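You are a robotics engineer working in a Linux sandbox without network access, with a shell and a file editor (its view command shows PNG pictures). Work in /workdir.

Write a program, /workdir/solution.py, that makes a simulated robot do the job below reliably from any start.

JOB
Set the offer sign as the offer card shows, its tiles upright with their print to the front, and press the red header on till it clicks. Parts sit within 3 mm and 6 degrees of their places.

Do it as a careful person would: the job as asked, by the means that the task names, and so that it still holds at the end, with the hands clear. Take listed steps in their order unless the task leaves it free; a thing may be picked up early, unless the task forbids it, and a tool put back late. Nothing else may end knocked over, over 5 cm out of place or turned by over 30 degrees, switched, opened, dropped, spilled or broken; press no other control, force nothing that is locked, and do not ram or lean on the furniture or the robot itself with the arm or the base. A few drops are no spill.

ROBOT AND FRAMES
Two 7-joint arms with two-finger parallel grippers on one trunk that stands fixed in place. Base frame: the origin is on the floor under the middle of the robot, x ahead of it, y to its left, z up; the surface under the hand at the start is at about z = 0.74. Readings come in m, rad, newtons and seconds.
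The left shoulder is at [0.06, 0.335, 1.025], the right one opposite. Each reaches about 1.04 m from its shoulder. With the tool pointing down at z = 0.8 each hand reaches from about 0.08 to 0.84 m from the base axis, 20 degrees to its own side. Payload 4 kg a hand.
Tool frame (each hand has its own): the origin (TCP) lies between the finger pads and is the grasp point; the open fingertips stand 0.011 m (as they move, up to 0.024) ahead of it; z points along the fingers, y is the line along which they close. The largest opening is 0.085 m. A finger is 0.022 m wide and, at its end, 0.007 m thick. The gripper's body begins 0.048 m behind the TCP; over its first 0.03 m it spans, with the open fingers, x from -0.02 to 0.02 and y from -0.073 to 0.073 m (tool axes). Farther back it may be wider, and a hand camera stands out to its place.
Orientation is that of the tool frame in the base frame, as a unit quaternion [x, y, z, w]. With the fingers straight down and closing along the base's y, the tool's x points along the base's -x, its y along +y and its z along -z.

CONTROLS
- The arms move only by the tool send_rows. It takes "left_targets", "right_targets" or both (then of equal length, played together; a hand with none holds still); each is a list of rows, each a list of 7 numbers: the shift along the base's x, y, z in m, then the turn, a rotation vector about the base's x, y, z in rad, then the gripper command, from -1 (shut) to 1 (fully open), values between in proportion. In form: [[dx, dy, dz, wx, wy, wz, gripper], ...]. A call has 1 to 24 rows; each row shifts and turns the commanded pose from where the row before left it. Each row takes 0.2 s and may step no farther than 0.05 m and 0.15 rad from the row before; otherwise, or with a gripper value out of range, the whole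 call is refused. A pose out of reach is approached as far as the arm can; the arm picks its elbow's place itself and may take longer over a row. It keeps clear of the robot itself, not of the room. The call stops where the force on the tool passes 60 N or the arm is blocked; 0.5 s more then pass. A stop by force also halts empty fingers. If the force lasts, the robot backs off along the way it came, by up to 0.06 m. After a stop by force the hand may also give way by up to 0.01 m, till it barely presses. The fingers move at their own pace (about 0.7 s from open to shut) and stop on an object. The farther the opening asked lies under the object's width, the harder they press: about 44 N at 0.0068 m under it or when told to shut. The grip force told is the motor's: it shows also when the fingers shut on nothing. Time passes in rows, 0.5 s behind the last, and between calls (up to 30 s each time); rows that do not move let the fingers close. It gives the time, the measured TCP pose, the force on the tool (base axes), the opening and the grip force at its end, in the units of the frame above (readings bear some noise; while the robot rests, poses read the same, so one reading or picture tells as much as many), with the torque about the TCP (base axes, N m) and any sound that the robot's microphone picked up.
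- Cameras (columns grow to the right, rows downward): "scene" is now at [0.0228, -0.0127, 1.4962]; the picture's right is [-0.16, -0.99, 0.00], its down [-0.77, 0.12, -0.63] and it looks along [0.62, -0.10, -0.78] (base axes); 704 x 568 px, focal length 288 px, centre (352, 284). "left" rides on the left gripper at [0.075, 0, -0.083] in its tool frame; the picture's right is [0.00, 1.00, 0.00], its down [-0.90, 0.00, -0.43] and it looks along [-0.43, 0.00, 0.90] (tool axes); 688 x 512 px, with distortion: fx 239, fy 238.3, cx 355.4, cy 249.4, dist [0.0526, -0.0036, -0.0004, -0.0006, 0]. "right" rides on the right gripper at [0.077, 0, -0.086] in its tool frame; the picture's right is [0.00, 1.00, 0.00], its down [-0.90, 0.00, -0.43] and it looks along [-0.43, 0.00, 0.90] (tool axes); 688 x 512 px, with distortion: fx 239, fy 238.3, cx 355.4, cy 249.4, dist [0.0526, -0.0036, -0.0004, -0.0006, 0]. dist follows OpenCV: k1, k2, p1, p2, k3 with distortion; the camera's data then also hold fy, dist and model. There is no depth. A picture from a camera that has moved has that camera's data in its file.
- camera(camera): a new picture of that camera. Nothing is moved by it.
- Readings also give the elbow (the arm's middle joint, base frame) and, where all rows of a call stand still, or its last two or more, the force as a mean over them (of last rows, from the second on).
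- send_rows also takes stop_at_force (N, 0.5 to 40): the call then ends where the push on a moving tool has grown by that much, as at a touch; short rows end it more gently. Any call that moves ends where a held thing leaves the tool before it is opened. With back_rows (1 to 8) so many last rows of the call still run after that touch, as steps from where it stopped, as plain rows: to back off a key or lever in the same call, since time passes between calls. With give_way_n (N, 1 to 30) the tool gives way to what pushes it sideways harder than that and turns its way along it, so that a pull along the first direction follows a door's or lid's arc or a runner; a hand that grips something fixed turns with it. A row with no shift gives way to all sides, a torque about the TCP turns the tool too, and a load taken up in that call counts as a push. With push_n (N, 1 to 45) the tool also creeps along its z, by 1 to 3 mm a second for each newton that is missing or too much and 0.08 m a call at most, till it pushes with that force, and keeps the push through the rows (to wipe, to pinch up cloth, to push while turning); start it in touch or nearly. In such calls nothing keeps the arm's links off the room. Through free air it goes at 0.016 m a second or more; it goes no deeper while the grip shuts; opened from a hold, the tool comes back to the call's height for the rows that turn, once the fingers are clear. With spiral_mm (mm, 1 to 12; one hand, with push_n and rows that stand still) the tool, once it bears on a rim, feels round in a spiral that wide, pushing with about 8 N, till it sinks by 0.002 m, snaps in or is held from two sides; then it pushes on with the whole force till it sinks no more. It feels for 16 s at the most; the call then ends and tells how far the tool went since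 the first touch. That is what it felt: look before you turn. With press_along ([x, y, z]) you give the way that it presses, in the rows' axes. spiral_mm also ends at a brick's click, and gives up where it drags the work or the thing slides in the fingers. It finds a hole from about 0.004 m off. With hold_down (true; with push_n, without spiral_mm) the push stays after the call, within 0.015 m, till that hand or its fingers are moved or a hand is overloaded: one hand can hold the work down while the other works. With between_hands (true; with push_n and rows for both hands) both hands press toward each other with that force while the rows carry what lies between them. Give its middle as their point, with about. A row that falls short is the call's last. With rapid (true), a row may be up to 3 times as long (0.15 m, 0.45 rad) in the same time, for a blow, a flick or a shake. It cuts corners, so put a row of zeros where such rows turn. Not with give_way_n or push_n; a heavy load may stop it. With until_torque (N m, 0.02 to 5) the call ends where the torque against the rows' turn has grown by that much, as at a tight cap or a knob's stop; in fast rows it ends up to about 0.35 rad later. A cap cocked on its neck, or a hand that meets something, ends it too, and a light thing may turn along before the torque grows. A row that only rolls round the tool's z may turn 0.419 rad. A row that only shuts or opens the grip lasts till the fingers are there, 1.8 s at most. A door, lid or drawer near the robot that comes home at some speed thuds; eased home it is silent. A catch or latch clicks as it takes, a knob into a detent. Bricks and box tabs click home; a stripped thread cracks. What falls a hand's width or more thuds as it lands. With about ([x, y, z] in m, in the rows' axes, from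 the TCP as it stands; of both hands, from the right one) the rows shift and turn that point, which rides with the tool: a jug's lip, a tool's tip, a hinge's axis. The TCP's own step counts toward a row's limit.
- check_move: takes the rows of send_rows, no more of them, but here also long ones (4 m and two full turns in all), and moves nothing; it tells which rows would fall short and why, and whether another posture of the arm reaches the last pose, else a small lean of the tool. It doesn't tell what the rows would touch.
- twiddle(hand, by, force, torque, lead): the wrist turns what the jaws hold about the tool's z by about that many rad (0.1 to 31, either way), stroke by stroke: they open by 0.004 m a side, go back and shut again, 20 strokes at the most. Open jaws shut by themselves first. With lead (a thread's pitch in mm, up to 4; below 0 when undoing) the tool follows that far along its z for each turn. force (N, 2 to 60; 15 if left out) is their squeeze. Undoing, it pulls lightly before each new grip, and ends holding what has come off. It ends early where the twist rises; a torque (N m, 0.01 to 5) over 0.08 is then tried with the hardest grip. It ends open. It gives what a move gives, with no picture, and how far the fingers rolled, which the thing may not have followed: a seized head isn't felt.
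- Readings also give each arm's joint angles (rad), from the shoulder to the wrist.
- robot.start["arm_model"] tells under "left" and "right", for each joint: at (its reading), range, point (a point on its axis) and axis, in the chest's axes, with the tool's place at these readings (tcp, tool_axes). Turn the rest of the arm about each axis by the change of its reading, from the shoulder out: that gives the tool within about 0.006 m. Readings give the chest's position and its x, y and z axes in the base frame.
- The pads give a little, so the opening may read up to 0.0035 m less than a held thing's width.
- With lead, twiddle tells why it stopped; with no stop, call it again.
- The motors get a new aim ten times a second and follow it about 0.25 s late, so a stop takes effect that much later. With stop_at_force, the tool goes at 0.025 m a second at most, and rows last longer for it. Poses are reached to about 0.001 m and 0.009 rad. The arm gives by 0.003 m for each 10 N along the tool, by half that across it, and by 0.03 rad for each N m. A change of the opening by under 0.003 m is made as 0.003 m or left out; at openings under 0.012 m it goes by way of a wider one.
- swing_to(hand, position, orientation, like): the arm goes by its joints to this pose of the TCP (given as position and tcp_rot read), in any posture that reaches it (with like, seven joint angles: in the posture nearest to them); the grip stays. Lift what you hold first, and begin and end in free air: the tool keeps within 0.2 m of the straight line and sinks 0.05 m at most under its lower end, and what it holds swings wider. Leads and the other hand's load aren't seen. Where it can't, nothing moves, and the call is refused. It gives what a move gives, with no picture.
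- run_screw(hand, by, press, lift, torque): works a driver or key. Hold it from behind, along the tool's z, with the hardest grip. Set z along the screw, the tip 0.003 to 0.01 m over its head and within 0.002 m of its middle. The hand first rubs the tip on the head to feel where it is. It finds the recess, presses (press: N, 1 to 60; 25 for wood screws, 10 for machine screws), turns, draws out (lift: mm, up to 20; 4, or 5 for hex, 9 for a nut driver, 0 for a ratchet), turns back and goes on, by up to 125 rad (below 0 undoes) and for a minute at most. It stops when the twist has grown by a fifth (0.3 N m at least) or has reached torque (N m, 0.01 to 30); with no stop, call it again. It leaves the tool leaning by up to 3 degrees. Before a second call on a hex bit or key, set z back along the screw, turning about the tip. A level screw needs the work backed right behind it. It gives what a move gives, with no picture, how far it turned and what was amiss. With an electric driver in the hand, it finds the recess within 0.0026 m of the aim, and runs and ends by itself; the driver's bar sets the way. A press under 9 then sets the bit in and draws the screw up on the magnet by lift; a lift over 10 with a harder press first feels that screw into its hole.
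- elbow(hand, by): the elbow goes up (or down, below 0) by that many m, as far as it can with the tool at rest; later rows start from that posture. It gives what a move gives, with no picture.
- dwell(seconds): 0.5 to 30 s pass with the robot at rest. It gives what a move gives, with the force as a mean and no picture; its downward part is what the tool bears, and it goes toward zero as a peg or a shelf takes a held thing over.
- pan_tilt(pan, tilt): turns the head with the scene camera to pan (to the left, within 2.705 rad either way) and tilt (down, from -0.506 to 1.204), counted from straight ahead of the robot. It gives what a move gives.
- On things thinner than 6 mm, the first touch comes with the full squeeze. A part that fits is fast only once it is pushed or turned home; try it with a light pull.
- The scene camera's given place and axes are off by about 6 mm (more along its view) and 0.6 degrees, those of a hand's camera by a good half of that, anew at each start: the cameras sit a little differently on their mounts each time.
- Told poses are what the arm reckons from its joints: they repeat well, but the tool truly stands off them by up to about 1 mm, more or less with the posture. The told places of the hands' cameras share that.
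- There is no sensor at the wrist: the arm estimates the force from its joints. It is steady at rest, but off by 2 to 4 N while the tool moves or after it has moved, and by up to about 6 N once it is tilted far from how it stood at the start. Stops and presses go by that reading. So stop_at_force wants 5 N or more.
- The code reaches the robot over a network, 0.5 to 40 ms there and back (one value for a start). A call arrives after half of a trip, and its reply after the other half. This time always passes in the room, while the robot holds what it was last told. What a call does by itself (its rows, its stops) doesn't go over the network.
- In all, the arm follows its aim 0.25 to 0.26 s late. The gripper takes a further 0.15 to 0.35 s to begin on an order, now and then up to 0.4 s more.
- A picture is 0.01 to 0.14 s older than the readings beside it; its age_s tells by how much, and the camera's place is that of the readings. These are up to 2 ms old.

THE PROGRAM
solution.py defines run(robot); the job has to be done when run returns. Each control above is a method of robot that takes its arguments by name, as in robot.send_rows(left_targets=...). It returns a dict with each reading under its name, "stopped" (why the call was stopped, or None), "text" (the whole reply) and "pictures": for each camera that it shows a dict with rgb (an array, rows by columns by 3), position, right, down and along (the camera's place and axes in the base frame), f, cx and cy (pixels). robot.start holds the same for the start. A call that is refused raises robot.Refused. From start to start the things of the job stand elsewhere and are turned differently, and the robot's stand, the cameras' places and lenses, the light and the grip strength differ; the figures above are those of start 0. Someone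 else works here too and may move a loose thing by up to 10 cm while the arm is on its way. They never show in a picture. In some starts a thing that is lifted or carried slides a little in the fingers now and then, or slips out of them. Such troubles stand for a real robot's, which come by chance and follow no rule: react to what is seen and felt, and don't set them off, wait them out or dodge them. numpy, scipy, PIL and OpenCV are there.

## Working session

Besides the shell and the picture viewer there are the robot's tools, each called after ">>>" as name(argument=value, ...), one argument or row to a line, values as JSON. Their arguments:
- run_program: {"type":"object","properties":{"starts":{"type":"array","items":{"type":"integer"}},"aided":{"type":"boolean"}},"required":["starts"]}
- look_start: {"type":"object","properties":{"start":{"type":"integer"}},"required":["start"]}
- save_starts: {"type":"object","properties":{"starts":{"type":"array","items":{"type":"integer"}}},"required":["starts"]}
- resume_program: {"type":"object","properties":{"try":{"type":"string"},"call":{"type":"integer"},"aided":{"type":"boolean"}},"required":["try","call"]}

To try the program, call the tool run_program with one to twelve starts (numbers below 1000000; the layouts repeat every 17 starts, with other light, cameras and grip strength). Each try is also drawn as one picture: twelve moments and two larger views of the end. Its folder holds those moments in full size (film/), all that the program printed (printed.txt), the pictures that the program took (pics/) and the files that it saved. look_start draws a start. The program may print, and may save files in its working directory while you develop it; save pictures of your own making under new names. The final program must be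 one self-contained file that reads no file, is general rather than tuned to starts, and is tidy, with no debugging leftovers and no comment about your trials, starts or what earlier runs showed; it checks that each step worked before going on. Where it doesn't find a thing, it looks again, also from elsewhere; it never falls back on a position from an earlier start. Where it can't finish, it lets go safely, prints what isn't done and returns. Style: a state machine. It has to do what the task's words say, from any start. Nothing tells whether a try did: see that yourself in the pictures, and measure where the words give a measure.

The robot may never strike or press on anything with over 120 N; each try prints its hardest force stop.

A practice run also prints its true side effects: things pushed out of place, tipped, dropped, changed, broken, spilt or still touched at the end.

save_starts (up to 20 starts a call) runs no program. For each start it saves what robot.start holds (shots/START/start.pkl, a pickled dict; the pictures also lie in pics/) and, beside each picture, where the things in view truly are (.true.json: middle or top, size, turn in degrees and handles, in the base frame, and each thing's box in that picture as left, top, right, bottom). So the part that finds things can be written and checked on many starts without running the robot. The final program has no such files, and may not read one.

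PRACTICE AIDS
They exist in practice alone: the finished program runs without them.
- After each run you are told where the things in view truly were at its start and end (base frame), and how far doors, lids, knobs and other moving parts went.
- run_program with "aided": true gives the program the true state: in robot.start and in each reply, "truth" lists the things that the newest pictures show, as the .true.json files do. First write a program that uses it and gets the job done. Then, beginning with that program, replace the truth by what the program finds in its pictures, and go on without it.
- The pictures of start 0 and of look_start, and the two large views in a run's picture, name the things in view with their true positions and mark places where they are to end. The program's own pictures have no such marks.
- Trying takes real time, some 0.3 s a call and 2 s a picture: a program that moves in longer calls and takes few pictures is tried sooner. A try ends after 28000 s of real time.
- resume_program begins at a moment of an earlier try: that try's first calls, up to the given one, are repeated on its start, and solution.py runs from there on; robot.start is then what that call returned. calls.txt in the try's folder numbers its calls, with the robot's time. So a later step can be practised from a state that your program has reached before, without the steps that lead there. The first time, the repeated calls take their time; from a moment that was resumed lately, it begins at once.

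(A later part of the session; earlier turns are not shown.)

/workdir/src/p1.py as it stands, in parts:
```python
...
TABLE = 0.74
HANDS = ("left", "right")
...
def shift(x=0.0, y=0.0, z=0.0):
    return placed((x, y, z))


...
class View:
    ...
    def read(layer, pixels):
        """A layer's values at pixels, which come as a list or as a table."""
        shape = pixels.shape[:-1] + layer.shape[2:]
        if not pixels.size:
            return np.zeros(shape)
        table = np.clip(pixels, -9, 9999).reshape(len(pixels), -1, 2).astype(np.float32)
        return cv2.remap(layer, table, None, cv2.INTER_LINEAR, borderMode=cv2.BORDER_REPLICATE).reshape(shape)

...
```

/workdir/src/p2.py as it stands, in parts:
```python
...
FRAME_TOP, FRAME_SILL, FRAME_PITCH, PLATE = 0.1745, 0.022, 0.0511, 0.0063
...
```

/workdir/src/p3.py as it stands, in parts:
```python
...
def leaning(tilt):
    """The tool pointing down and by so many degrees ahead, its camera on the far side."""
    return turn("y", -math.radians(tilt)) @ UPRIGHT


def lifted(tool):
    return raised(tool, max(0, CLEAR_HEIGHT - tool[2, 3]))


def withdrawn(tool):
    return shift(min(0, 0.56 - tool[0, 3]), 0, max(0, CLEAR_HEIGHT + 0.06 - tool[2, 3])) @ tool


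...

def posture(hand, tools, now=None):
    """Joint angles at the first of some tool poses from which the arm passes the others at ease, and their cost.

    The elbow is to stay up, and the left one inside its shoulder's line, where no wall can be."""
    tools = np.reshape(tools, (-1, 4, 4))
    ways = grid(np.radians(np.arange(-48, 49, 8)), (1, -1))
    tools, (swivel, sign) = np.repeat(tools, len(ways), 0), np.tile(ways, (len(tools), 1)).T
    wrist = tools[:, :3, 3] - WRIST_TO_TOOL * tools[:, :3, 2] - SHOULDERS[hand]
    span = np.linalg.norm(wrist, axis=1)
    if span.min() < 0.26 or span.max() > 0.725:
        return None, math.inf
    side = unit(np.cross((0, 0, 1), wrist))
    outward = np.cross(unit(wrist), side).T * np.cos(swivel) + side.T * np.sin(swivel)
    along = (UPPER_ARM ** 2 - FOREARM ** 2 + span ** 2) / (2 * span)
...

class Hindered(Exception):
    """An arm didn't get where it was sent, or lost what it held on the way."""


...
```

```bash
cd /workdir && head -c 29000 src/p4.py
```

```text
# ---------------------------------------------------------------- the job

SIDES, OTHER = {"left": 1, "right": -1}, {"left": "right", "right": "left"}
PLACES = list(itertools.product(range(ROWS), range(COLUMNS)))
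TILE_OPENING = 0.062
TILE_TILTS = 22, 26, 30, 33, 46, 52
NUDGES = [(0, 0), (1, 0), (-1, 0), (0, 1), (0, -1), (1, 1), (-1, -1), (1, -1), (-1, 1)]


class Unfinished(Exception):
    """The job can't go on."""


def tile_grip(tilt):
    """The tool in a tile's axes, holding its side edges near the top."""
    return shift(z=0.017) @ leaning(tilt) @ shift(z=-0.01)


def header_grip(side, tilt, along):
    """The tool in the header's axes, holding its faces and leaning over one end."""
    return shift(0, side * along, 0.011) @ turn("z", -side * math.pi / 2) @ leaning(tilt) @ shift(z=-0.003)


def plumb_grip(pose, size, offset):
    """The tool in the axes of a thing that lies at a pose, pointing straight down, the fingertips just above its underside."""
    grip = inv(pose) @ righted(pose) @ offset @ shift(z=0.001 - half_height(pose, size)) @ UPRIGHT
    return grip @ shift(z=-fingertips(np.abs(grip[:3, 1]) @ size))


class Job:
    """The state machine: each state is a method that does one step, checks it and gives the next state."""

    def __init__(self, robot):
        self.robot = robot
        self.arms = {hand: Arm(robot, hand) for hand in HANDS}
        self.arm = None
        self.frame, self.stands, self.header = None, {}, None
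        self.card, self.sources = None, {}
        self.open_places = list(PLACES)
        self.standing = set()
        self.held, self.final_grip, self.pressed = None, None, False
        self.visits = collections.Counter()

    # ------------------------------------------------------------ getting about and looking

    def park(self, arm):
        middle = 0 if self.frame is None else self.frame[1, 3]
        pose = shift(0.45, middle + 0.34 * SIDES[arm.hand], 1.08) @ leaning(25)
        if apart(arm.aim, pose)[0] > 0.01:
            arm.travel(pose)

    def use(self, hand):
        """Gives an arm to work with, once the other one is out of its way."""
        for other in self.arms.values():
            if other.hand != hand:
                self.park(other)
        self.arm = self.arms[hand]
        return self.arm

    def nearest_hand(self, pose):
        return "left" if pose[1, 3] > 0 else "right"

    def scene(self):
        for arm in self.arms.values():
            self.park(arm)
        picture = self.robot.camera(camera="scene")["pictures"]["scene"]
        return View(picture, View.told(picture))

    def lookouts(self, hand, middle):
        """Pictures of the table round a point, from one place after another."""
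        arm = self.use(hand)
        for back, inward, height in ((0.13, 0, 1.05), (0.2, 0.08, 1.1), (0.07, -0.05, 1.13)):
            x, y = np.clip(middle[0, 3] - back, 0.33, 0.65), middle[1, 3] - inward * SIDES[hand]
            arm.travel(shift(x, y, height) @ leaning(25))
            yield arm.look()

    def search(self, hand, shape, material, middle, spread):
        """The exact pose of a thing that is on the table within a spread of a middle, or None."""
        for view in self.lookouts(hand, middle):
            for guess in sweep(view, shape, material, middle, spread):
                pose = measure(view, shape, material, guess)
                if pose is not None:
                    return on_table(*pose[:2, 3], heading(pose))
        return None

    def seen_frame(self, view):
        """The frame as one picture shows it, so that what is held can be lined up with it there; or None."""
        pose, share = fit([view], FRAME, "dark", self.frame, (0.005, 0.005, 0.0015, 0.005, 0.005, 0.01), reaches=(6, 4, 2.5, 1.5))
        return pose if share > 0.45 else None

    def check_held(self, view, shape, material):
        """Makes sure that the working arm still has its thing, and notes how a picture shows it in the fingers."""
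        if not self.arm.holds():
            raise Hindered("the held thing is gone")
        pose = find_held(view, shape, material, self.arm.tool, self.held)
        if pose is not None:
            self.held = inv(self.arm.tool) @ pose

    def view_front(self):
        arm = self.use(self.arm.hand)
        tool = self.frame @ shift(-0.18, 0.04 * SIDES[arm.hand], CLEAR_HEIGHT - TABLE) @ leaning(33)
        (arm.carry if apart(arm.aim, tool)[1] < 0.6 else arm.travel)(tool)
        return arm.look()

    def clearance(self, tool, opening):
        """How far the hand at a pose stays from the frame, the stands and the tiles in them."""
        points = apply(tool @ shift(z=-0.002), hand_points(opening))
        things = [(FRAME, self.frame)] + [(STAND, stand) for stand in self.stands.values()]
        things += [(TILE, self.stands[side] @ STAND_SLOTS[slot]) for side, slot in self.standing]
        return min(shape.distance(apply(inv(pose), points)) for shape, pose in things)

    # ------------------------------------------------------------ things that lie badly

    def drag(self, pose, size, spots):
        """Draws a thing with a fingertip toward the free table before the frame; spots along its y may be touched."""
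        choices = []
        for hand, spot, tilt, yaw in itertools.product(HANDS, spots, (0, 25, 45), range(-90, 91, 45)):
            top = (righted(pose) @ shift(0, spot, half_height(pose, size)))[:3, 3]
            corner = shift(0.011 * (tilt > 0), 0, -fingertips(0))
            tool = shift(*top) @ turn("z", math.radians(yaw)) @ leaning(tilt) @ corner
            cost = posture(hand, [lifted(tool), tool])[1] + 20 * abs(spot) - 100 * min(self.clearance(tool, 0), 0.015)
            if cost < 10 and self.clearance(raised(tool, 0.005), 0) > 0.003:
                choices.append((cost, hand, tool))
        if not choices:
            raise Unfinished("a part lies where the fingers can't get at it")
        _, hand, tool = min(choices, key=lambda choice: choice[0])
        arm, way = self.use(hand), (self.frame @ shift(-0.2))[:2, 3] - pose[:2, 3]
        arm.opening = 0
        arm.travel(raised(tool, 0.02), tool)
        if not arm.move(raised(tool, -0.006), pace=0.004, stop_at_force=6):
            arm.push(0.006)
            arm.move(shift(*unit(way) * min(0.1, np.linalg.norm(way))) @ arm.aim, pace=0.008)
        arm.move(raised(arm.tool, 0.04))

    def meeting(self, taker, grip, onward):
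        """The pose at which the held thing is easiest to take by a grip that is to reach an onward pose of it."""
        giver = self.arm
        grips = {giver.hand: inv(self.held), taker.hand: grip}
        facing = Rotation.align_vectors([(0, 1, 0)], [grips["right"][:3, 2] - grips["left"][:3, 2]])[0].as_matrix()

        def cost(pose):
            return (posture(giver.hand, pose @ grips[giver.hand], giver["joint angles"])[1]
                    + posture(taker.hand, [pose @ grip @ shift(z=-0.08), pose @ grip, onward @ grip])[1]
                    + sum(5 * max(0, (pose @ tool)[2, 2]) for tool in grips.values()))

        return min((shift(x, self.frame[1, 3] / 2, 1.04) @ turn("y", math.radians(roll)) @ placed((0, 0, 0), facing)
                    for x in (0.45, 0.52) for roll in range(0, 360, 15)), key=cost)

    def hand_over(self, shape, material, grip, width, onward):
        """The other hand takes the held thing by a grip that suits an onward pose of it."""
        giver, taker = self.arm, self.arms[OTHER[self.arm.hand]]
        pose, aside = self.meeting(taker, grip, onward), 0.12 * SIDES[giver.hand]
        given = pose @ inv(self.held)
        giver.travel(shift(y=aside) @ given, given)
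        taker.opening = width + 0.024
        taker.travel(shift(y=-aside) @ pose @ grip @ shift(z=-0.08), pose @ grip, onward @ grip)
        giver.go(given)
        try:
            taker.go(pose @ grip @ shift(z=-0.08))
            for backs in ((0.08, 0.04), (0.04, 0)):
                self.check_held(taker.look(), shape, material)
                taker.go(*(giver.tool @ self.held @ grip @ shift(z=-back) for back in backs), pace=0.01, stop_at_force=10)
            if not taker.take(width):
                raise Hindered("the other hand didn't get hold")
        except Hindered:
            taker.move(taker.aim @ shift(z=-0.08), shift(y=-aside) @ taker.aim @ shift(z=-0.08))
            raise
        self.held, self.arm = inv(taker.tool) @ giver.tool @ self.held, taker
        giver.release()
        giver.go(given @ shift(z=-0.08), shift(y=aside) @ given @ shift(z=-0.08))
        self.park(giver)

    def put_down(self, arm):
        """Sets whatever an arm holds down on the table before the frame."""
        if arm.holds():
            thing = levelled(arm.tool @ self.held)
            thing[:3, 3] = (self.frame @ shift(-0.2, 0, 0.06))[:3, 3]
            arm.travel(thing @ inv(self.held))
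            arm.move(raised(arm.aim, -0.06), pace=0.005, stop_at_force=8)
            arm.release()
            arm.move(raised(arm.aim, 0.05))

    # ------------------------------------------------------------ states: finding and reading

    def calibrate(self):
        for hand, arm in self.arms.items():
            self.park(arm)
            if not arm.calibrate(self.robot.start["pictures"][hand]):
                arm.calibrate(arm.look().picture)
        return self.survey

    def survey(self):
        view, ahead = self.scene(), on_table(0.7, 0)
        frames = sweep(view, FRAME, "dark", ahead, (0.22, 0.33, 0.4))
        stands = sweep(view, STAND, "wood", ahead, (0.3, 0.6, 0.78), 2)
        middle, spread = (frames[0], (0.045, 0.045, 0.13)) if frames else (ahead, (0.22, 0.33, 0.4))
        self.frame = self.search(self.nearest_hand(middle), FRAME, "dark", middle, spread)
        if self.frame is None:
            self.robot.pan_tilt(pan=0, tilt=0.85)
            return self.survey
        for hand, side in SIDES.items():
            beside = [stand for stand in stands if side * (stand[1, 3] - self.frame[1, 3]) > 0]
            self.stands[hand] = beside[0] if beside else self.frame @ shift(-0.05, 0.3 * side)
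        return self.read_offer

    def read_offer(self):
        eyes = [("left", 0.08, 1.07), ("left", 0.13, 1.04), ("left", 0.05, 1.1)]
        for hand, back, height in eyes[self.attempt(self.read_offer) % 3:] + [("right", 0.08, 1.07)]:
            arm, x, y = self.use(hand), self.frame[0, 3], self.frame[1, 3] + 0.3 * SIDES[hand]
            middle = np.array([x + 0.22, y, TABLE + 0.13])
            tool = arm.vantage(np.array([x - back, y, height]), middle + grid([0], (-0.18, 0.18), (-0.13, 0.1)))
            if tool is not None:
                arm.travel(tool)
                self.card = read_card(arm.look(), middle)
                if self.card:
                    return self.read_tiles
        return self.read_offer

    def read_tiles(self):
        attempt, prints = self.attempt(self.read_tiles), {}
        for hand in HANDS:
            stand = self.locate_stand(hand)
            eye = (stand @ shift(-0.21, 0, 0.2) @ shift(*0.03 * np.array(NUDGES[attempt])))[:3, 3]
            tool = self.arm.vantage(eye, apply(stand, grid((-0.1, 0.1), (-0.1, 0.1), (0, 0.05))))
            if tool is None:
                return self.read_tiles
            self.arm.travel(tool)
            prints.update({(hand, slot): shown for slot, shown in enumerate(read_stand(self.arm.look(), stand))})
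        likeness = np.array([[shown.likeness(self.card[place]) for shown in prints.values()] for place in self.open_places])
        places, tiles = linear_sum_assignment(-likeness)
        if likeness[places, tiles].min() < 0.89 - 0.015 * attempt:
            return self.read_offer
        self.standing = {source for source, shown in prints.items() if shown.inked}
        self.sources = {self.open_places[place]: list(prints)[tile] for place, tile in zip(places, tiles)}
        return self.pick_tile

    def locate_stand(self, hand):
        stand = self.search(hand, STAND, "wood", self.stands[hand], (0.135, 0.135, 0.65))
        if stand is None:
            raise Unfinished(f"the {hand} tile stand isn't to be found")
        self.stands[hand] = stand
        return stand

    # ------------------------------------------------------------ states: the tiles

    def mouth(self, frame, column):
        """The middle of a column's opening at the top of the frame."""
        return levelled(frame @ shift(*place_in_frame(0, column)[:2, 3], FRAME_TOP))

    def pick_tile(self):
        place = self.open_places[0]
        side, slot = self.sources[place]
        tile, above = self.stands[side] @ STAND_SLOTS[slot], raised(self.mouth(self.frame, place[1]), 0.04)
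        cost, hand, tilt = min(
            (posture(hand, np.array([raised(tile, 0.2), tile]) @ tile_grip(tilt))[1] + posture(hand, above @ tile_grip(tilt))[1]
             + 3 * (hand != side) + (tilt > 40), hand, tilt) for hand in HANDS for tilt in TILE_TILTS)
        if cost == math.inf:
            raise Unfinished("a tile is out of reach")
        arm, grip = self.use(hand), tile_grip(tilt)
        arm.opening = TILE_OPENING
        arm.travel(raised(tile @ grip, 0.05), tile @ grip)
        view = arm.look()
        stand = measure(view, STAND, "wood", self.stands[side])
        if stand is None:
            return self.find_stand
        self.stands[side] = on_table(*stand[:2, 3], heading(stand))
        tile = find_standing_tile(view, self.stands[side] @ STAND_SLOTS[slot])
        if tile is None or not arm.move(raised(levelled(tile) @ grip, 0.035), levelled(tile) @ grip, pace=0.01, stop_at_force=10):
            return self.find_stand
        tile = find_standing_tile(arm.look(), levelled(tile))
        if tile is None:
            return self.find_stand
        if not arm.take(TILE_SIZE[1]):
            return self.find_stand
        self.standing.discard((side, slot))
        self.held = placed((inv(arm.tool) @ tile)[:3, 3] * (1, 0, 1), inv(grip)[:3, :3])
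        arm.move(raised(arm.aim, 0.025), pace=0.008)
        return self.carry_tile

    def find_stand(self):
        self.locate_stand(self.sources[self.open_places[0]][0])
        return self.pick_tile

    def carry_tile(self):
        above = raised(self.mouth(self.frame, self.open_places[0][1]), TILE_SIZE[2] / 2 + 0.016)
        self.arm.carry(above @ inv(self.held))
        return self.insert_tile

    def insert_tile(self):
        arm, column = self.arm, self.open_places[0][1]
        for nudge in NUDGES[:1] + NUDGES:
            for _ in range(3):
                view = arm.look()
                frame, tile = self.seen_frame(view), find_held_tile(view, arm.tool @ self.held)
                if tile is not None:
                    self.held = inv(arm.tool) @ tile
                mouth = self.mouth(self.frame if frame is None else frame, column) @ shift(*0.0013 * np.array(nudge))
                above = raised(mouth, TILE_SIZE[2] / 2 + 0.007) @ inv(self.held)
                distance, angle = apart(arm.tool, above)
                arm.move(above, pace=0.01)
                if distance < 0.004 and angle < 0.06:
                    break
            if not arm.holds():
                return self.find_dropped_tile
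            arm.move(raised(above, -0.026), pace=0.005, stop_at_force=8)
            if above[2, 3] - arm.tool[2, 3] > 0.019:
                arm.release(0.012)
                return self.check_tile
            arm.move(raised(above, 0.003), pace=0.01)
        raise Unfinished("a tile doesn't go into the frame")

    def check_tile(self):
        place = self.open_places[0]
        view = self.view_front()
        frame = self.seen_frame(view)
        if not shows_tile(view, (self.frame if frame is None else frame) @ place_in_frame(*place), self.card[place].colour):
            return self.find_dropped_tile
        self.open_places.pop(0)
        return self.pick_tile if self.open_places else self.find_header

    def find_dropped_tile(self):
        raise Unfinished("a tile was dropped")

    # ------------------------------------------------------------ states: the header

    def seat(self, frame):
        """The header's pose when it is home on the frame."""
        return levelled(frame @ shift(0.0003, 0, FRAME_TOP + HEADER_SIZE[2] / 2 - HEADER_SKIRT))

    def find_header(self):
        middle = self.frame @ shift(-0.15)
        bars = find_bars(self.scene(), middle, (0.35, 0.6))
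        middle = bars[0] if bars else middle
        for view in self.lookouts(self.nearest_hand(middle), middle):
            for bar in find_bars(view, middle, (0.35, 0.5)):
                header = measure_header(view, bar)
                if header is not None:
                    self.header = self.read_header(header)
                    return self.find_header if self.header is None else self.pick_header
        self.robot.pan_tilt(pan=0, tilt=0.85 + 0.1 * (self.attempt(self.find_header) % 3))
        return self.find_header

    def read_header(self, header):
        """The header's pose with its top told from its open side, by looks from either side; or None."""
        arm, flat = self.arm, righted(header)
        for eye in sorted(apply(flat, grid((-0.15, 0.15), (0, 0.08), [0.2])), key=lambda eye: eye[0]):
            tool = arm.vantage(eye, apply(flat, grid([0], (-0.12, 0.12), [0])))
            if tool is not None and self.clearance(tool, arm.opening) > 0.02 and tool[2, 3] > TABLE + 0.08:
                arm.travel(tool)
                view = arm.look()
                pose = measure(view, HEADER, "red", header)
                pose = None if pose is None else orient_header(view, pose)
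                if pose is not None:
                    return pose
        return None

    def header_plans(self):
        """The ways to get the header onto the frame: (cost, its pose, hand, grip, the other hand's grip or None)."""
        above, found = raised(self.seat(self.frame), 0.02), settled(self.header, HEADER_SIZE)
        for hand, tilt in itertools.product(HANDS, (20, 30, 40, 50)):
            side = SIDES[hand]
            for header in (found, found @ turn("z", math.pi)):
                if header[2, 2] > 0.9:
                    for along in (0, 0.025, -0.025):
                        grip = header_grip(side, tilt, along)
                        cost = posture(hand, np.array([header, raised(header, 0.22), above]) @ grip)[1]
                        yield cost + tilt / 50 + 10 * abs(along), header, hand, grip, None
                elif tilt > 20:
                    final = header_grip(side, tilt, 0.03)
                    grip = plumb_grip(header, HEADER_SIZE, shift(y=-0.025 * side) @ turn("z", -side * math.pi / 2))
                    cost = (posture(OTHER[hand], np.array([header, raised(header, 0.22)]) @ grip)[1]
                            + posture(hand, above @ final)[1])
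                    yield cost + tilt / 50, header, OTHER[hand], grip, final

    def pick_header(self):
        for cost, header, hand, grip, final in sorted(self.header_plans(), key=lambda plan: plan[0]):
            width = np.abs(grip[:3, 1]) @ HEADER_SIZE
            if cost < 12 and self.clearance(header @ grip, round(width + 0.02, 3)) > 0.003:
                break
        else:
            return self.drag_header
        arm = self.use(hand)
        arm.opening = width + 0.02
        arm.travel(raised(header @ grip, 0.06), header @ grip)
        header = measure(arm.look(), HEADER, "red", header)
        if header is None:
            return self.find_header
        header = settled(header, HEADER_SIZE)
        if not arm.move(raised(header @ grip, 0.035), header @ grip, pace=0.01, stop_at_force=10):
            return self.find_header
        header = measure(arm.look(), HEADER, "red", header)
        if header is None or not arm.take(width):
            return self.find_header
        self.held = inv(arm.tool) @ settled(header, HEADER_SIZE)
        arm.move(raised(arm.aim, 0.02), pace=0.008)
        self.final_grip = final
        return self.set_header if final is None else self.turn_header

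    def drag_header(self):
        self.drag(self.header, HEADER_SIZE, (0, 0.05, -0.05))
        return self.find_header

    def turn_header(self):
        above = raised(self.seat(self.frame), 0.02)
        self.hand_over(HEADER, "red", self.final_grip, HEADER_SIZE[0], above)
        self.arm.travel(self.hover() @ inv(self.held), above @ inv(self.held))
        return self.set_header

    def hover(self):
        """Where the header is held for a look at it and the frame together."""
        return self.seat(self.frame) @ shift(-0.1, 0, HEADER_SKIRT + 0.02)

    def set_header(self):
        arm = self.arm
        arm.carry(self.hover() @ inv(self.held))
        view = arm.look()
        self.check_held(view, HEADER, "red")
        frame = self.seen_frame(view)
        seat = self.seat(self.frame if frame is None else frame)
        arm.go(self.hover() @ inv(self.held))
        arm.clicked = self.pressed = False
        for nudge in NUDGES[:1] + NUDGES:
            arm.go(raised(seat, HEADER_SKIRT + 0.02) @ inv(self.held), pace=0.02)
            self.check_held(arm.look(), HEADER, "red")
            seated = seat @ shift(*0.0015 * np.array(nudge)) @ inv(self.held)
            arm.go(raised(seated, HEADER_SKIRT + 0.02), raised(seated, HEADER_SKIRT + 0.004), pace=0.01)
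            arm.move(raised(seated, -0.004), pace=0.003, stop_at_force=10)
            if not arm.holds() or arm.tool[2, 3] - seated[2, 3] < HEADER_SKIRT - 0.005:
                arm.release()
                arm.go(raised(arm.aim, 0.05))
                return self.check_header
        raise Unfinished("the header doesn't go onto the frame")

    def check_header(self):
        view = self.view_front()
        frame = self.seen_frame(view)
        seat = self.seat(self.frame if frame is None else frame)
        start = hunt(view, HEADER, "red", raised(seat, 0.004), (0.008, 0.03, 0.006, 0.04, 0, 0.05))
        header, share = fit([view], HEADER, "red", start, (0.003, 0.005, 0.003, 0.03, 0.02, 0.03))
        if share < 0.5:
            return self.find_header
        distance, angle = apart(header, seat)
        if distance > 0.004 or angle > 0.025:
            self.header, self.pressed = header, False
            return self.pick_header
        return None if self.pressed else self.press_header

    def press_header(self):
        arm = self.arm
        touch = self.seat(self.frame) @ shift(0.009, 0, HEADER_SIZE[2] / 2 + 0.006) @ leaning(33) @ shift(z=-fingertips(0))
        arm.opening = 0
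        arm.travel(raised(touch, 0.02))
        if not arm.move(raised(touch, -0.006), pace=0.004, stop_at_force=8):
            for _ in range(16):
                if arm.clicked or np.linalg.norm(arm["force"]) > 51 or touch[2, 3] - arm.tool[2, 3] > 0.008:
                    break
                arm.push(0.003)
            self.pressed = arm.clicked or (np.linalg.norm(arm["force"]) > 48 and self.attempt(self.press_header) > 0)
        arm.move(raised(touch, 0.03), pace=0.01)
        arm.grip(FULL_GAP)
        return self.check_header

    # ------------------------------------------------------------ the machine

    def attempt(self, state):
        """How often the job has been in a state before, since the last tile went in."""
        return self.visits[state.__name__, len(self.open_places)] - 1

    def step(self, state):
        self.visits[state.__name__, len(self.open_places)] += 1
        if self.attempt(state) > 5:
            raise Unfinished(f"the step '{state.__name__}' keeps failing")
        try:
            return state()
        except Hindered:
            return self.recover

    def recover(self):
        """Frees the hands and takes the job up again where it stands."""
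        self.free_hands()
        if not self.sources:
            return self.survey
        return self.find_dropped_tile if self.open_places else self.check_header

    def free_hands(self):
        for arm in sorted(self.arms.values(), key=Arm.holds):
            self.put_down(arm)
            self.park(arm)

    def run(self, state=None):
        state = state or self.calibrate
        try:
            while state:
                state = self.step(state)
            print("The sign is set and the header is on.")
        except (Unfinished, self.robot.Refused) as trouble:
            print(f"Not done: {trouble}; {len(self.open_places)} tiles are missing and the header isn't on.")
        with contextlib.suppress(Hindered):
            self.free_hands()


def run(robot):
    Job(robot).run()
```

```bash
cd /workdir && cat dev/build.py dev/hook.py 2>/dev/null; ls dev; cat dev/x2.py dev/x3.py dev/ld.py dev/lg.sh dev/sub.py dev/sheet.py; ls runs
```

```text
import sys,glob,pickle,base64,zlib,os
# usage: build.py final | dev [extra.py] [resume=runs/X/sNNN_state.pkl[:state]]
s=''.join(open(f).read() for f in sorted(glob.glob('/workdir/src/p*.py')))
if sys.argv[1]!='final':
    s+=open('/workdir/dev/hook.py').read()
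    for a in sys.argv[2:]:
        if a.startswith('resume='):
            f,_,st=a[7:].partition(':'); name,d=pickle.load(open(f,'rb')); n=int(os.path.basename(f)[1:].split('_')[0])
            s+='\nRESUME=%r\n'%base64.b64encode(zlib.compress(pickle.dumps((n,st or name,d)))).decode(); print('resume at call',n,st or name)
        else: s+='\n'+open(a).read()
compile(s,'solution.py','exec'); open('/workdir/solution.py','w').write(s); print(len(s.split('\n')),'lines')


# ======== DEV HOOK
import pickle, sys, os, time, traceback, base64, zlib
np.set_printoptions(precision=4,suppress=True,linewidth=200)
LOG=open('log.txt','w')
def log(*a):
    print(*a,file=LOG); LOG.flush()
def vec(T): return np.r_[T[:3,3],Rotation.from_matrix(T[:3,:3]).as_rotvec()]
class Spy:
    def __init__(s,robot): s._r=robot; s.n=0; s.start=robot.start; s.Refused=robot.Refused; s.t=0; s.notes=[]; s.state=''; s.truth=None; s.elb=0
    def __getattr__(s,name):
        f=getattr(s._r,name)
        def call(**kw):
            s.n+=1
            try: r=f(**kw)
            except s.Refused as e:
                log(f'  #{s.n}',name,'REFUSED',str(e)[:150]); raise
            s.t=r.get('time',s.t)
            hs=[h for h in HANDS if h+'_targets' in kw or kw.get('hand')==h]
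            if name!='camera':
                log(f'  #{s.n}',name,{k:(len(v) if 'targets' in k else v) for k,v in kw.items() if k not in('position','orientation','like','hand')},'t',s.t,*[(h[0],r[h+'_position'],'F',r[h+'_force'],'gap',r[h+'_finger_gap'],'elb',np.round(r[h+'_elbow'],2).tolist(),np.round(r[h+'_joint angles'][4:],1).tolist()) for h in hs if h+'_position' in r],r.get('stopped') or '',r.get('heard') or '')
                if r.get('stopped') and s.state!='press_header': s.notes.append(f"#{s.n} {s.state}: {r['stopped'].split(': ')[-1][:22]}")
            if r.get('heard') and s.state!='insert_tile': s.notes.append(f"#{s.n} {s.state}: {str(r['heard'])[:30]}") if 'check' not in s.state else 0
            if 'left_elbow' in r: s.elb=max(s.elb,r['left_elbow'][1])
            if 'truth' in r: s.truth=r['truth']
            return r
        return call
_look=Arm.look
def look(self):
    v=_look(self); r=self.robot
    d={'pic':{k:x for k,x in v.picture.items() if k!='rgb'},'pose':v.pose,'hand':self.hand,'gap':float(self['finger_gap']),'tool':self.tool,'mount':self.mount,'truth':getattr(r,'truth',None),'job':snapshot(JOB)}
    name=f'v{r.n:03d}_{r.state}_{self.hand[0]}'
    pickle.dump(d,open(name+'.pkl','wb')); cv2.imwrite(name+'.png',v.picture['rgb'][:,:,::-1]); log(f'  #{r.n} look',name)
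    return v
Arm.look=look
_fit=fit
def fit(views,shape,material,pose,slack,start=None,reaches=(4,2.5,1.5)):
    p,q=_fit(views,shape,material,pose,slack,start,reaches)
    if JOB.robot.state!='read_tiles' or shape is STAND: log('    fit',next((k for k,v in globals().items() if v is shape),'?'),material,round(q,2),(vec(inv(pose)@p)*1000).round(1),'at',p[:3,3])
    return p,q
def snapshot(job):
    d={k:v for k,v in job.__dict__.items() if k not in('robot','arms','arm','card','calibrate')}
    d['card']=job.card and {k:v.__dict__ for k,v in job.card.items()}
    d['arm']=job.arm and job.arm.hand
    d['arms']={h:{k:v for k,v in a.__dict__.items() if k not in('robot','reply')} for h,a in job.arms.items()}
    return d
_step=Job.step
def step(self,state):
    r=self.robot; r.state=state.__name__
    log('STATE',r.state,'after call',r.n,'t',r.t,'open',len(self.open_places))
    pickle.dump((r.state,snapshot(self)),open(f's{r.n:03d}_{r.state}.pkl','wb'))
    nxt=_step(self,state)
    if nxt==self.recover: r.notes.append('RECOVER')
    if self.visits[state.__name__,len(self.open_places)]>1: r.notes.append(f'again {state.__name__}/{len(self.open_places)}')
    return DIVERT(self,nxt) if nxt else None
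Job.step=step
DIVERT=lambda job,nxt:nxt
RESUME=None
def run(robot):
    global JOB
    spy=Spy(robot); state=None
    if RESUME:
        spy.n,name,d=pickle.loads(zlib.decompress(base64.b64decode(RESUME)))
        JOB=job=Job.__new__(Job); job.__dict__.update(d); job.robot=spy; job.arms={}
        reply=robot.send_rows(**{h+'_targets':[[0]*6+[2*d['arms'][h]['opening']/FULL_GAP-1]] for h in HANDS}); spy.n+=1
        for h in HANDS:
            a=Arm.__new__(Arm); a.__dict__.update(d['arms'][h]); a.robot=spy; a.reply=reply; job.arms[h]=a
        job.arm=job.arms.get(d['arm'])
        for k,v in (d['card'] or {}).items():
            p=Print.__new__(Print); p.__dict__.update(v); job.card[k]=p
        state=getattr(job,name); job.visits.clear()
    else: JOB=job=Job(spy)
    if state:
        first=[state]; job.calibrate=state
    try: job.run()
    except SystemExit: pass
    except Exception: traceback.print_exc(file=sys.stdout,limit=-3)
    print('t',spy.t,'calls',spy.n,'elb',spy.elb,'cpu',round(time.process_time()),'; '.join(spy.notes)[:700])
ba.npy
ba.py
base.py
build.py
col.py
d1.py
d10.py
d11.py
d2.py
d3.py
d4.py
d5.py
d6.py
d7.py
d8.py
d9.py
e1.py
e2.py
e3.py
fr_all.py
geo.py
grip.py
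gripE.npy
hook.py
kin.py
ld.py
lg.sh
lib.py
sheet.py
src_011
sub.py
t1.py
tri.py
x1.py
x2.py
x3.py
def skip(job,nxt):
    if nxt.__name__=='read_offer':
        for h in HANDS: job.locate_stand(h)
        job.standing={(h,k) for h in HANDS for k in range(9)}; job.open_places=[]; job.sources={1:1}
        return job.find_header
    return nxt
DIVERT=skip
def forward(hand,j):
    a=JOINT_SIGNS[hand]*j
    up=Rotation.from_euler("ZY",a[:2]); fo=up*Rotation.from_euler("ZY",a[2:4]); to=fo*Rotation.from_euler("ZYZ",a[4:7]+(0,0,np.pi))
    return placed(SHOULDERS[hand]+up.apply((0,0,UPPER_ARM))+fo.apply((0,0,FOREARM))+to.apply((0,0,WRIST_TO_TOOL)),to.as_matrix())
_sw=Arm.swing
def swing(self,tool,B):
    A=self['joint angles']
    def tr(name,j):
        t0=self.robot.t; ok=_sw(self,forward(self.hand,j),j); print(name,ok,round(self.robot.t-t0,1),(self['joint angles']-j).round(2) if ok else '')
        if ok: print('   back',_sw(self,forward(self.hand,A),A))
    tr('direct',B)
    for f in (.9,.75,.5): tr(f'part {f}',A+f*(B-A))
    tr('j7 only',np.r_[A[:6],B[6]]); tr('no j7',np.r_[B[:6],A[6]])
    tr('j7 -4',np.r_[A[:6],-2.2])
    raise SystemExit
Arm.swing=swing
import sys; sys.path.insert(0,'/workdir/dev')
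from lib import *
import collections
def loadv(f):
    d=pickle.load(open(f,'rb')); pic=dict(d['pic']); pic['rgb']=cv2.imread(f[:-4]+'.png')[:,:,::-1].copy()
    return View(pic,d['tool']@d['mount'],[apply(d['tool'],p) for p in gripper_bulk(d['gap'])]),d
#!/bin/bash
# lg.sh run from-pattern nlines
sed -n "/$2/,\$p" /workdir/runs/$1/log.txt | sed -E -e "s/_targets//; s/send_rows //; s/; the commanded.*//; s/'elb', \[[^]]*\], //; s/[{}'(),]//g; s/  +/ /g; s/stopped in row//; s/changed by.*//; s/stop_at_force/saf/; s/(left|right) hand://" | cut -c1-150 | head -${3:-30}
def sub(f,*pairs):
    p=open(f).read()
    for a,b in pairs:
        assert p.count(a)==1,(f,a,p.count(a))
        p=p.replace(a,b)
    open(f,'w').write(p)
import sys,cv2,numpy as np
# usage: sheet.py out cols scale gamma [crop x0,y0,x1,y1|-] files...
out=sys.argv[1]; cols=int(sys.argv[2]); sc=float(sys.argv[3]); gm=float(sys.argv[4]); crop=sys.argv[5]; files=sys.argv[6:]
ims=[]
for f in files:
    im=cv2.imread(f)
    if crop!='-':
        x0,y0,x1,y1=map(int,crop.split(',')); im=im[y0:y1,x0:x1]
    im=cv2.resize(im,None,fx=sc,fy=sc,interpolation=cv2.INTER_CUBIC if sc>1 else cv2.INTER_AREA)
    im=(255*(im/255.)**gm).astype(np.uint8)
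    cv2.putText(im,'/'.join(f.split('/')[-2:])[-38:],(3,14),0,0.45,(0,255,255),1)
    ims.append(im)
h=max(i.shape[0] for i in ims); w=max(i.shape[1] for i in ims)
rows=(len(ims)+cols-1)//cols
W=np.zeros((rows*h,cols*w,3),np.uint8)
for k,im in enumerate(ims): W[k//cols*h:k//cols*h+im.shape[0],k%cols*w:k%cols*w+im.shape[1]]=im
cv2.imwrite(out,W)
002_start6
003_start0
004_start5
005_start0
006_start0
006_start5
006_start6
007_start0
007_start5
008_start0
009_start0
010_start1
010_start2
010_start3
010_start4
011_start2
011_start4
011_start5
011_start6
011_start7
011_start9
012_start0
013_start10
013_start13
013_start5
014_start5
015_start5
016_start10
016_start20
016_start25
016_start28
016_start29
016_start30
016_start31
016_start32
016_start33
017_start5
```

```bash
cd /workdir && cat dev/lib.py | head -40; ls runs/016_start33 | grep -E '^v3' | head -40; ls runs/016_start33/film runs/016_start33/*.png | head -20; python3 dev/sheet.py pics/a.png 3 0.62 0.8 - $(ls runs/016_start33/v3[4-9]*.png | head -6)
```

```text
import pickle,glob,json,sys,os,time
import numpy as np
np.set_printoptions(precision=4,suppress=True,linewidth=200)
for _f in sorted(glob.glob('/workdir/src/p*.py')): exec(compile(open(_f).read(),_f,'exec'))
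def toolT(r,h): return placed(r[h+'_position'],Rotation.from_quat(r[h+'_tcp_rot']).as_matrix())
def draw(view,items,scale=2,gamma=.7,crop=None):
    im=(255*(view.image[:,:,::-1]/255)**gamma).astype(np.uint8); im=cv2.resize(im,None,fx=scale,fy=scale,interpolation=cv2.INTER_CUBIC); al=[]
    for sh,po in items:
        _,px,n=traced(view,sh,po)
        for u in px: cv2.circle(im,tuple(np.round((u+.5)*scale-.5).astype(int)),1,(255,0,255),-1); al.append(u)
    if crop:
        c=np.median(al,0)*scale if al else np.array(im.shape[1::-1])/2; c=np.clip(c,[crop[0]//2,crop[1]//2],[im.shape[1]-crop[0]//2,im.shape[0]-crop[1]//2]).astype(int)
        im=im[c[1]-crop[1]//2:c[1]+crop[1]//2,c[0]-crop[0]//2:c[0]+crop[0]//2]
    return im
def sheet(ims,cols,name='/workdir/pics/a.png'):
    h=max(i.shape[0] for i in ims); w=max(i.shape[1] for i in ims); W=np.zeros(((len(ims)+cols-1)//cols*h,cols*w,3),np.uint8)
    for k,im in enumerate(ims): W[k//cols*h:k//cols*h+im.shape[0],k%cols*w:k%cols*w+im.shape[1]]=im
    cv2.imwrite(name,W)
def vec(T): return np.r_[T[:3,3],Rotation.from_matrix(T[:3,:3]).as_rotvec()]
v300_turn_header_l.pkl
v300_turn_header_l.png
v302_turn_header_l.pkl
v302_turn_header_l.png
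v320_check_header_l.pkl
v320_check_header_l.png
v326_find_header_l.pkl
v326_find_header_l.png
v329_find_header_l.pkl
v329_find_header_l.png
v343_find_header_l.pkl
v343_find_header_l.png
v346_find_header_l.pkl
v346_find_header_l.png
v350_find_header_l.pkl
v350_find_header_l.png
v354_find_header_l.pkl
v354_find_header_l.png
v361_find_header_l.pkl
v361_find_header_l.png
v364_find_header_l.pkl
v364_find_header_l.png
v368_find_header_l.pkl
v368_find_header_l.png
v372_find_header_l.pkl
v372_find_header_l.png
v379_find_header_l.pkl
v379_find_header_l.png
v382_find_header_l.pkl
v382_find_header_l.png
v385_find_header_l.pkl
v385_find_header_l.png
v389_find_header_l.pkl
v389_find_header_l.png
runs/016_start33/film.png
runs/016_start33/v008_survey_r.png
runs/016_start33/v013_read_offer_l.png
runs/016_start33/v017_read_tiles_l.png
runs/016_start33/v020_read_tiles_l.png
runs/016_start33/v026_read_tiles_r.png
runs/016_start33/v029_read_tiles_r.png
runs/016_start33/v033_pick_tile_r.png
runs/016_start33/v035_pick_tile_r.png
runs/016_start33/v039_insert_tile_r.png
runs/016_start33/v041_insert_tile_r.png
runs/016_start33/v046_check_tile_r.png
runs/016_start33/v051_pick_tile_l.png
runs/016_start33/v053_pick_tile_l.png
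runs/016_start33/v057_insert_tile_l.png
runs/016_start33/v059_insert_tile_l.png
runs/016_start33/v064_check_tile_l.png
runs/016_start33/v070_pick_tile_r.png
runs/016_start33/v072_pick_tile_r.png
runs/016_start33/v076_insert_tile_r.png
```

View /workdir/pics/a.png

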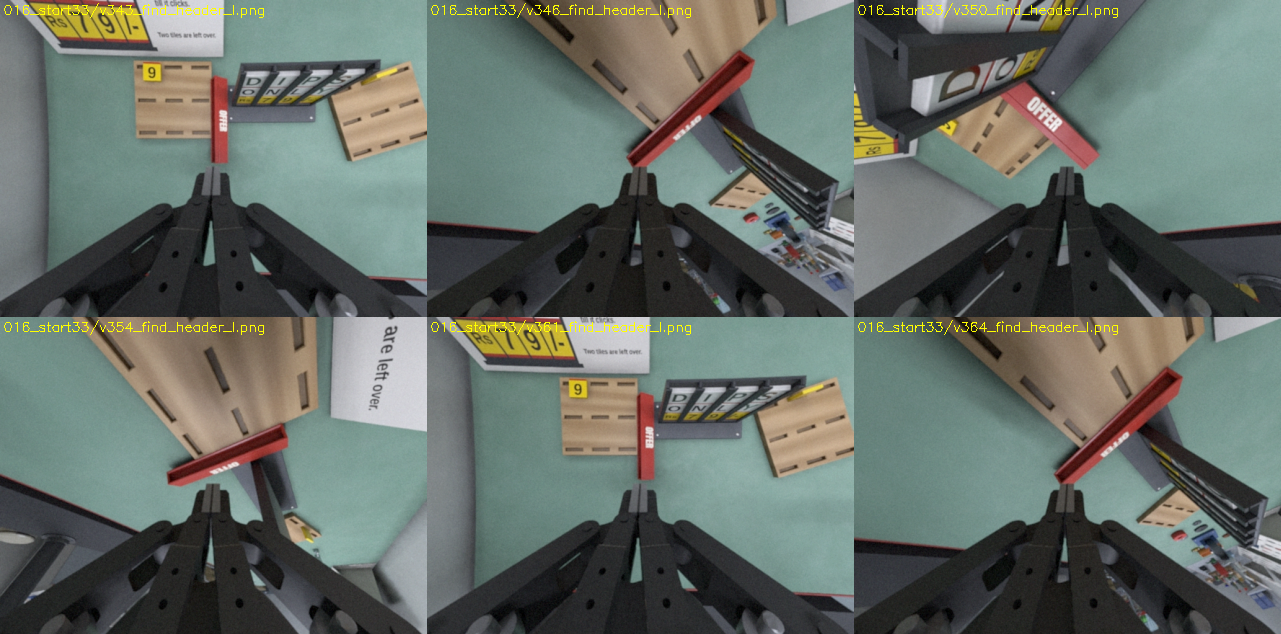

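```bash
cd /workdir && python3 dev/sheet.py pics/a.png 1 2.6 0.8 170,0,688,280 runs/016_start33/v343_find_header_l.png; python3 - <<'E'
import json,glob
for f in sorted(glob.glob('/workdir/runs/016_start33/*'))[:8]: print(f)
E
cat runs/016_start33/printed.txt | head; ls shots | head -30
```

```text
/workdir/runs/016_start33/calls.txt
/workdir/runs/016_start33/film
/workdir/runs/016_start33/film.png
/workdir/runs/016_start33/log.txt
/workdir/runs/016_start33/pics
/workdir/runs/016_start33/printed.txt
/workdir/runs/016_start33/s000_calibrate.pkl
/workdir/runs/016_start33/s004_survey.pkl
Not done: the step 'find_header' keeps failing; 0 tiles are missing and the header isn't on.
t 734.5 calls 392 elb 0.357 cpu 15 #116 insert_tile: the force on the tool ; #268 set_header: the held thing left th; #268 set_header: thud; RECOVER; again find_header/0; again pick_header/0; RECOVER; #313 recover: the force on the tool ; #317 recover: thud; again recover/0; again check_header/0; again find_header/0; again pick_header/0; #333 drag_header: the force on the tool ; again find_header/0; again find_header/0; again find_header/0
0
1
10
11
12
13
14
15
16
2
3
4
5
6
7
8
9
```

View /workdir/pics/a.png

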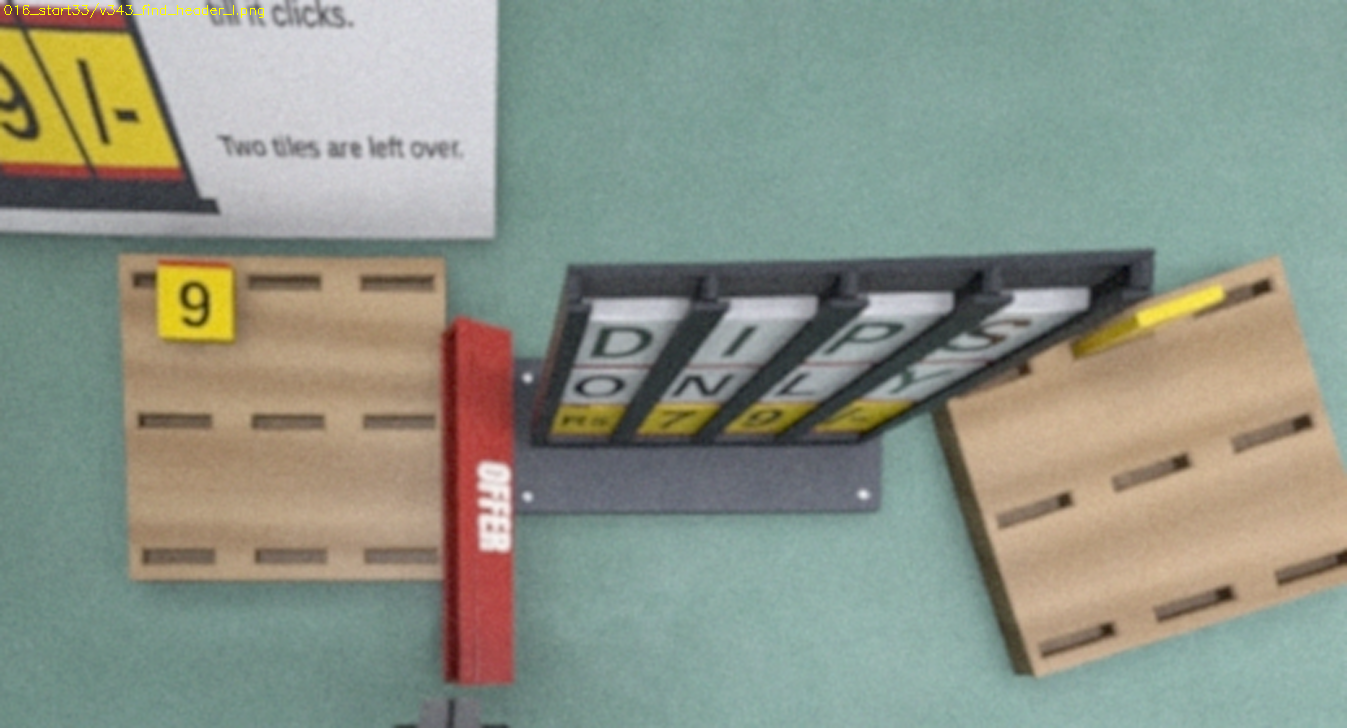

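```bash
cd /workdir && mkdir -p dev/src_017 && cp src/*.py dev/src_017/ && cat > dev/d12.py <<'E'
import sys; sys.path.insert(0,'/workdir/dev')
from lib import *
import inspect
src=open('/workdir/src/p3.py').read()
a=src.index('def posture'); b=src.index('class Hindered')
exec(src[a:b].replace('def posture','def ppos').replace('(1, -1))','(1,))'))
for fx in (.67,.77):
  for y in (-.19,-.1,0,.12):
    above=shift(fx,y,TABLE+FRAME_TOP+0.04); grip=shift(z=0.014)@leaning(90)@shift(z=-0.019)
    hov=above@shift(-0.06)
    s=f'{fx} {y:5}'
    for h in HANDS:
        for f in (posture,ppos):
            j,c=f(h,[withdrawn(hov@grip),hov@grip,above@grip]); j2,c2=f(h,[lifted(hov@grip),hov@grip,above@grip])
            s+=f' | {h[0]} {c:5.1f} {c2:5.1f} '+(str(j2[4:].round(1)) if j2 is not None else '')
    print(s)
E
python3 dev/d12.py
```

```text
0.67 -0.19 | l   0.2   0.2 [-1.3 -1.3  0.6] | l   0.9   0.9 [ 1.9  1.3 -2.5] | r   inf   3.7 [-0.6 -1.7 -0.1] | r   inf   5.4 [2.6 1.5 2.7]
0.67  -0.1 | l   0.2   0.1 [-1.1 -1.4  0.4] | l   1.0   1.1 [ 2.   1.4 -2.7] | r   0.8   0.1 [-0.8 -1.6  0. ] | r   3.4   2.2 [2.4 1.2 2.8]
0.67     0 | l   0.1   0.1 [-1.  -1.4  0.2] | l   1.7   1.7 [ 2.2  1.7 -2.8] | r   0.1   0.1 [-1.  -1.4  0.2] | r   1.7   1.7 [ 2.2  1.7 -2.8]
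0.67  0.12 | l   1.6   0.9 [-0.8 -1.6 -0. ] | l   3.8   3.0 [2.4 1.2 2.7] | r   0.2   0.2 [-1.2 -1.4  0.5] | r   1.0   1.0 [ 2.   1.4 -2.7]
0.77 -0.19 | l   0.2   0.2 [-1.2 -1.2  0.7] | l   0.9   0.9 [ 2.   1.2 -2.4] | r   inf   0.0 [-0.4 -1.5  0. ] | r   inf   2.3 [2.7 1.2 2.7]
0.77  -0.1 | l   0.2   0.1 [-1.  -1.2  0.5] | l   1.1   1.1 [ 2.1  1.2 -2.6] | r   0.8   0.1 [-0.6 -1.4  0.1] | r   2.6   1.7 [ 2.6  1.5 -2.8]
0.77     0 | l   0.1   0.1 [-0.8 -1.3  0.3] | l   1.3   1.3 [ 2.3  1.4 -2.8] | r   0.1   0.1 [-0.8 -1.3  0.3] | r   1.3   1.3 [ 2.3  1.4 -2.8]
0.77  0.12 | l   1.3   0.1 [-0.6 -1.4  0.1] | l   3.2   1.8 [ 2.7  1.6 -2.7] | r   0.2   0.1 [-1.1 -1.2  0.6] | r   1.0   1.0 [ 2.1  1.2 -2.6]
```

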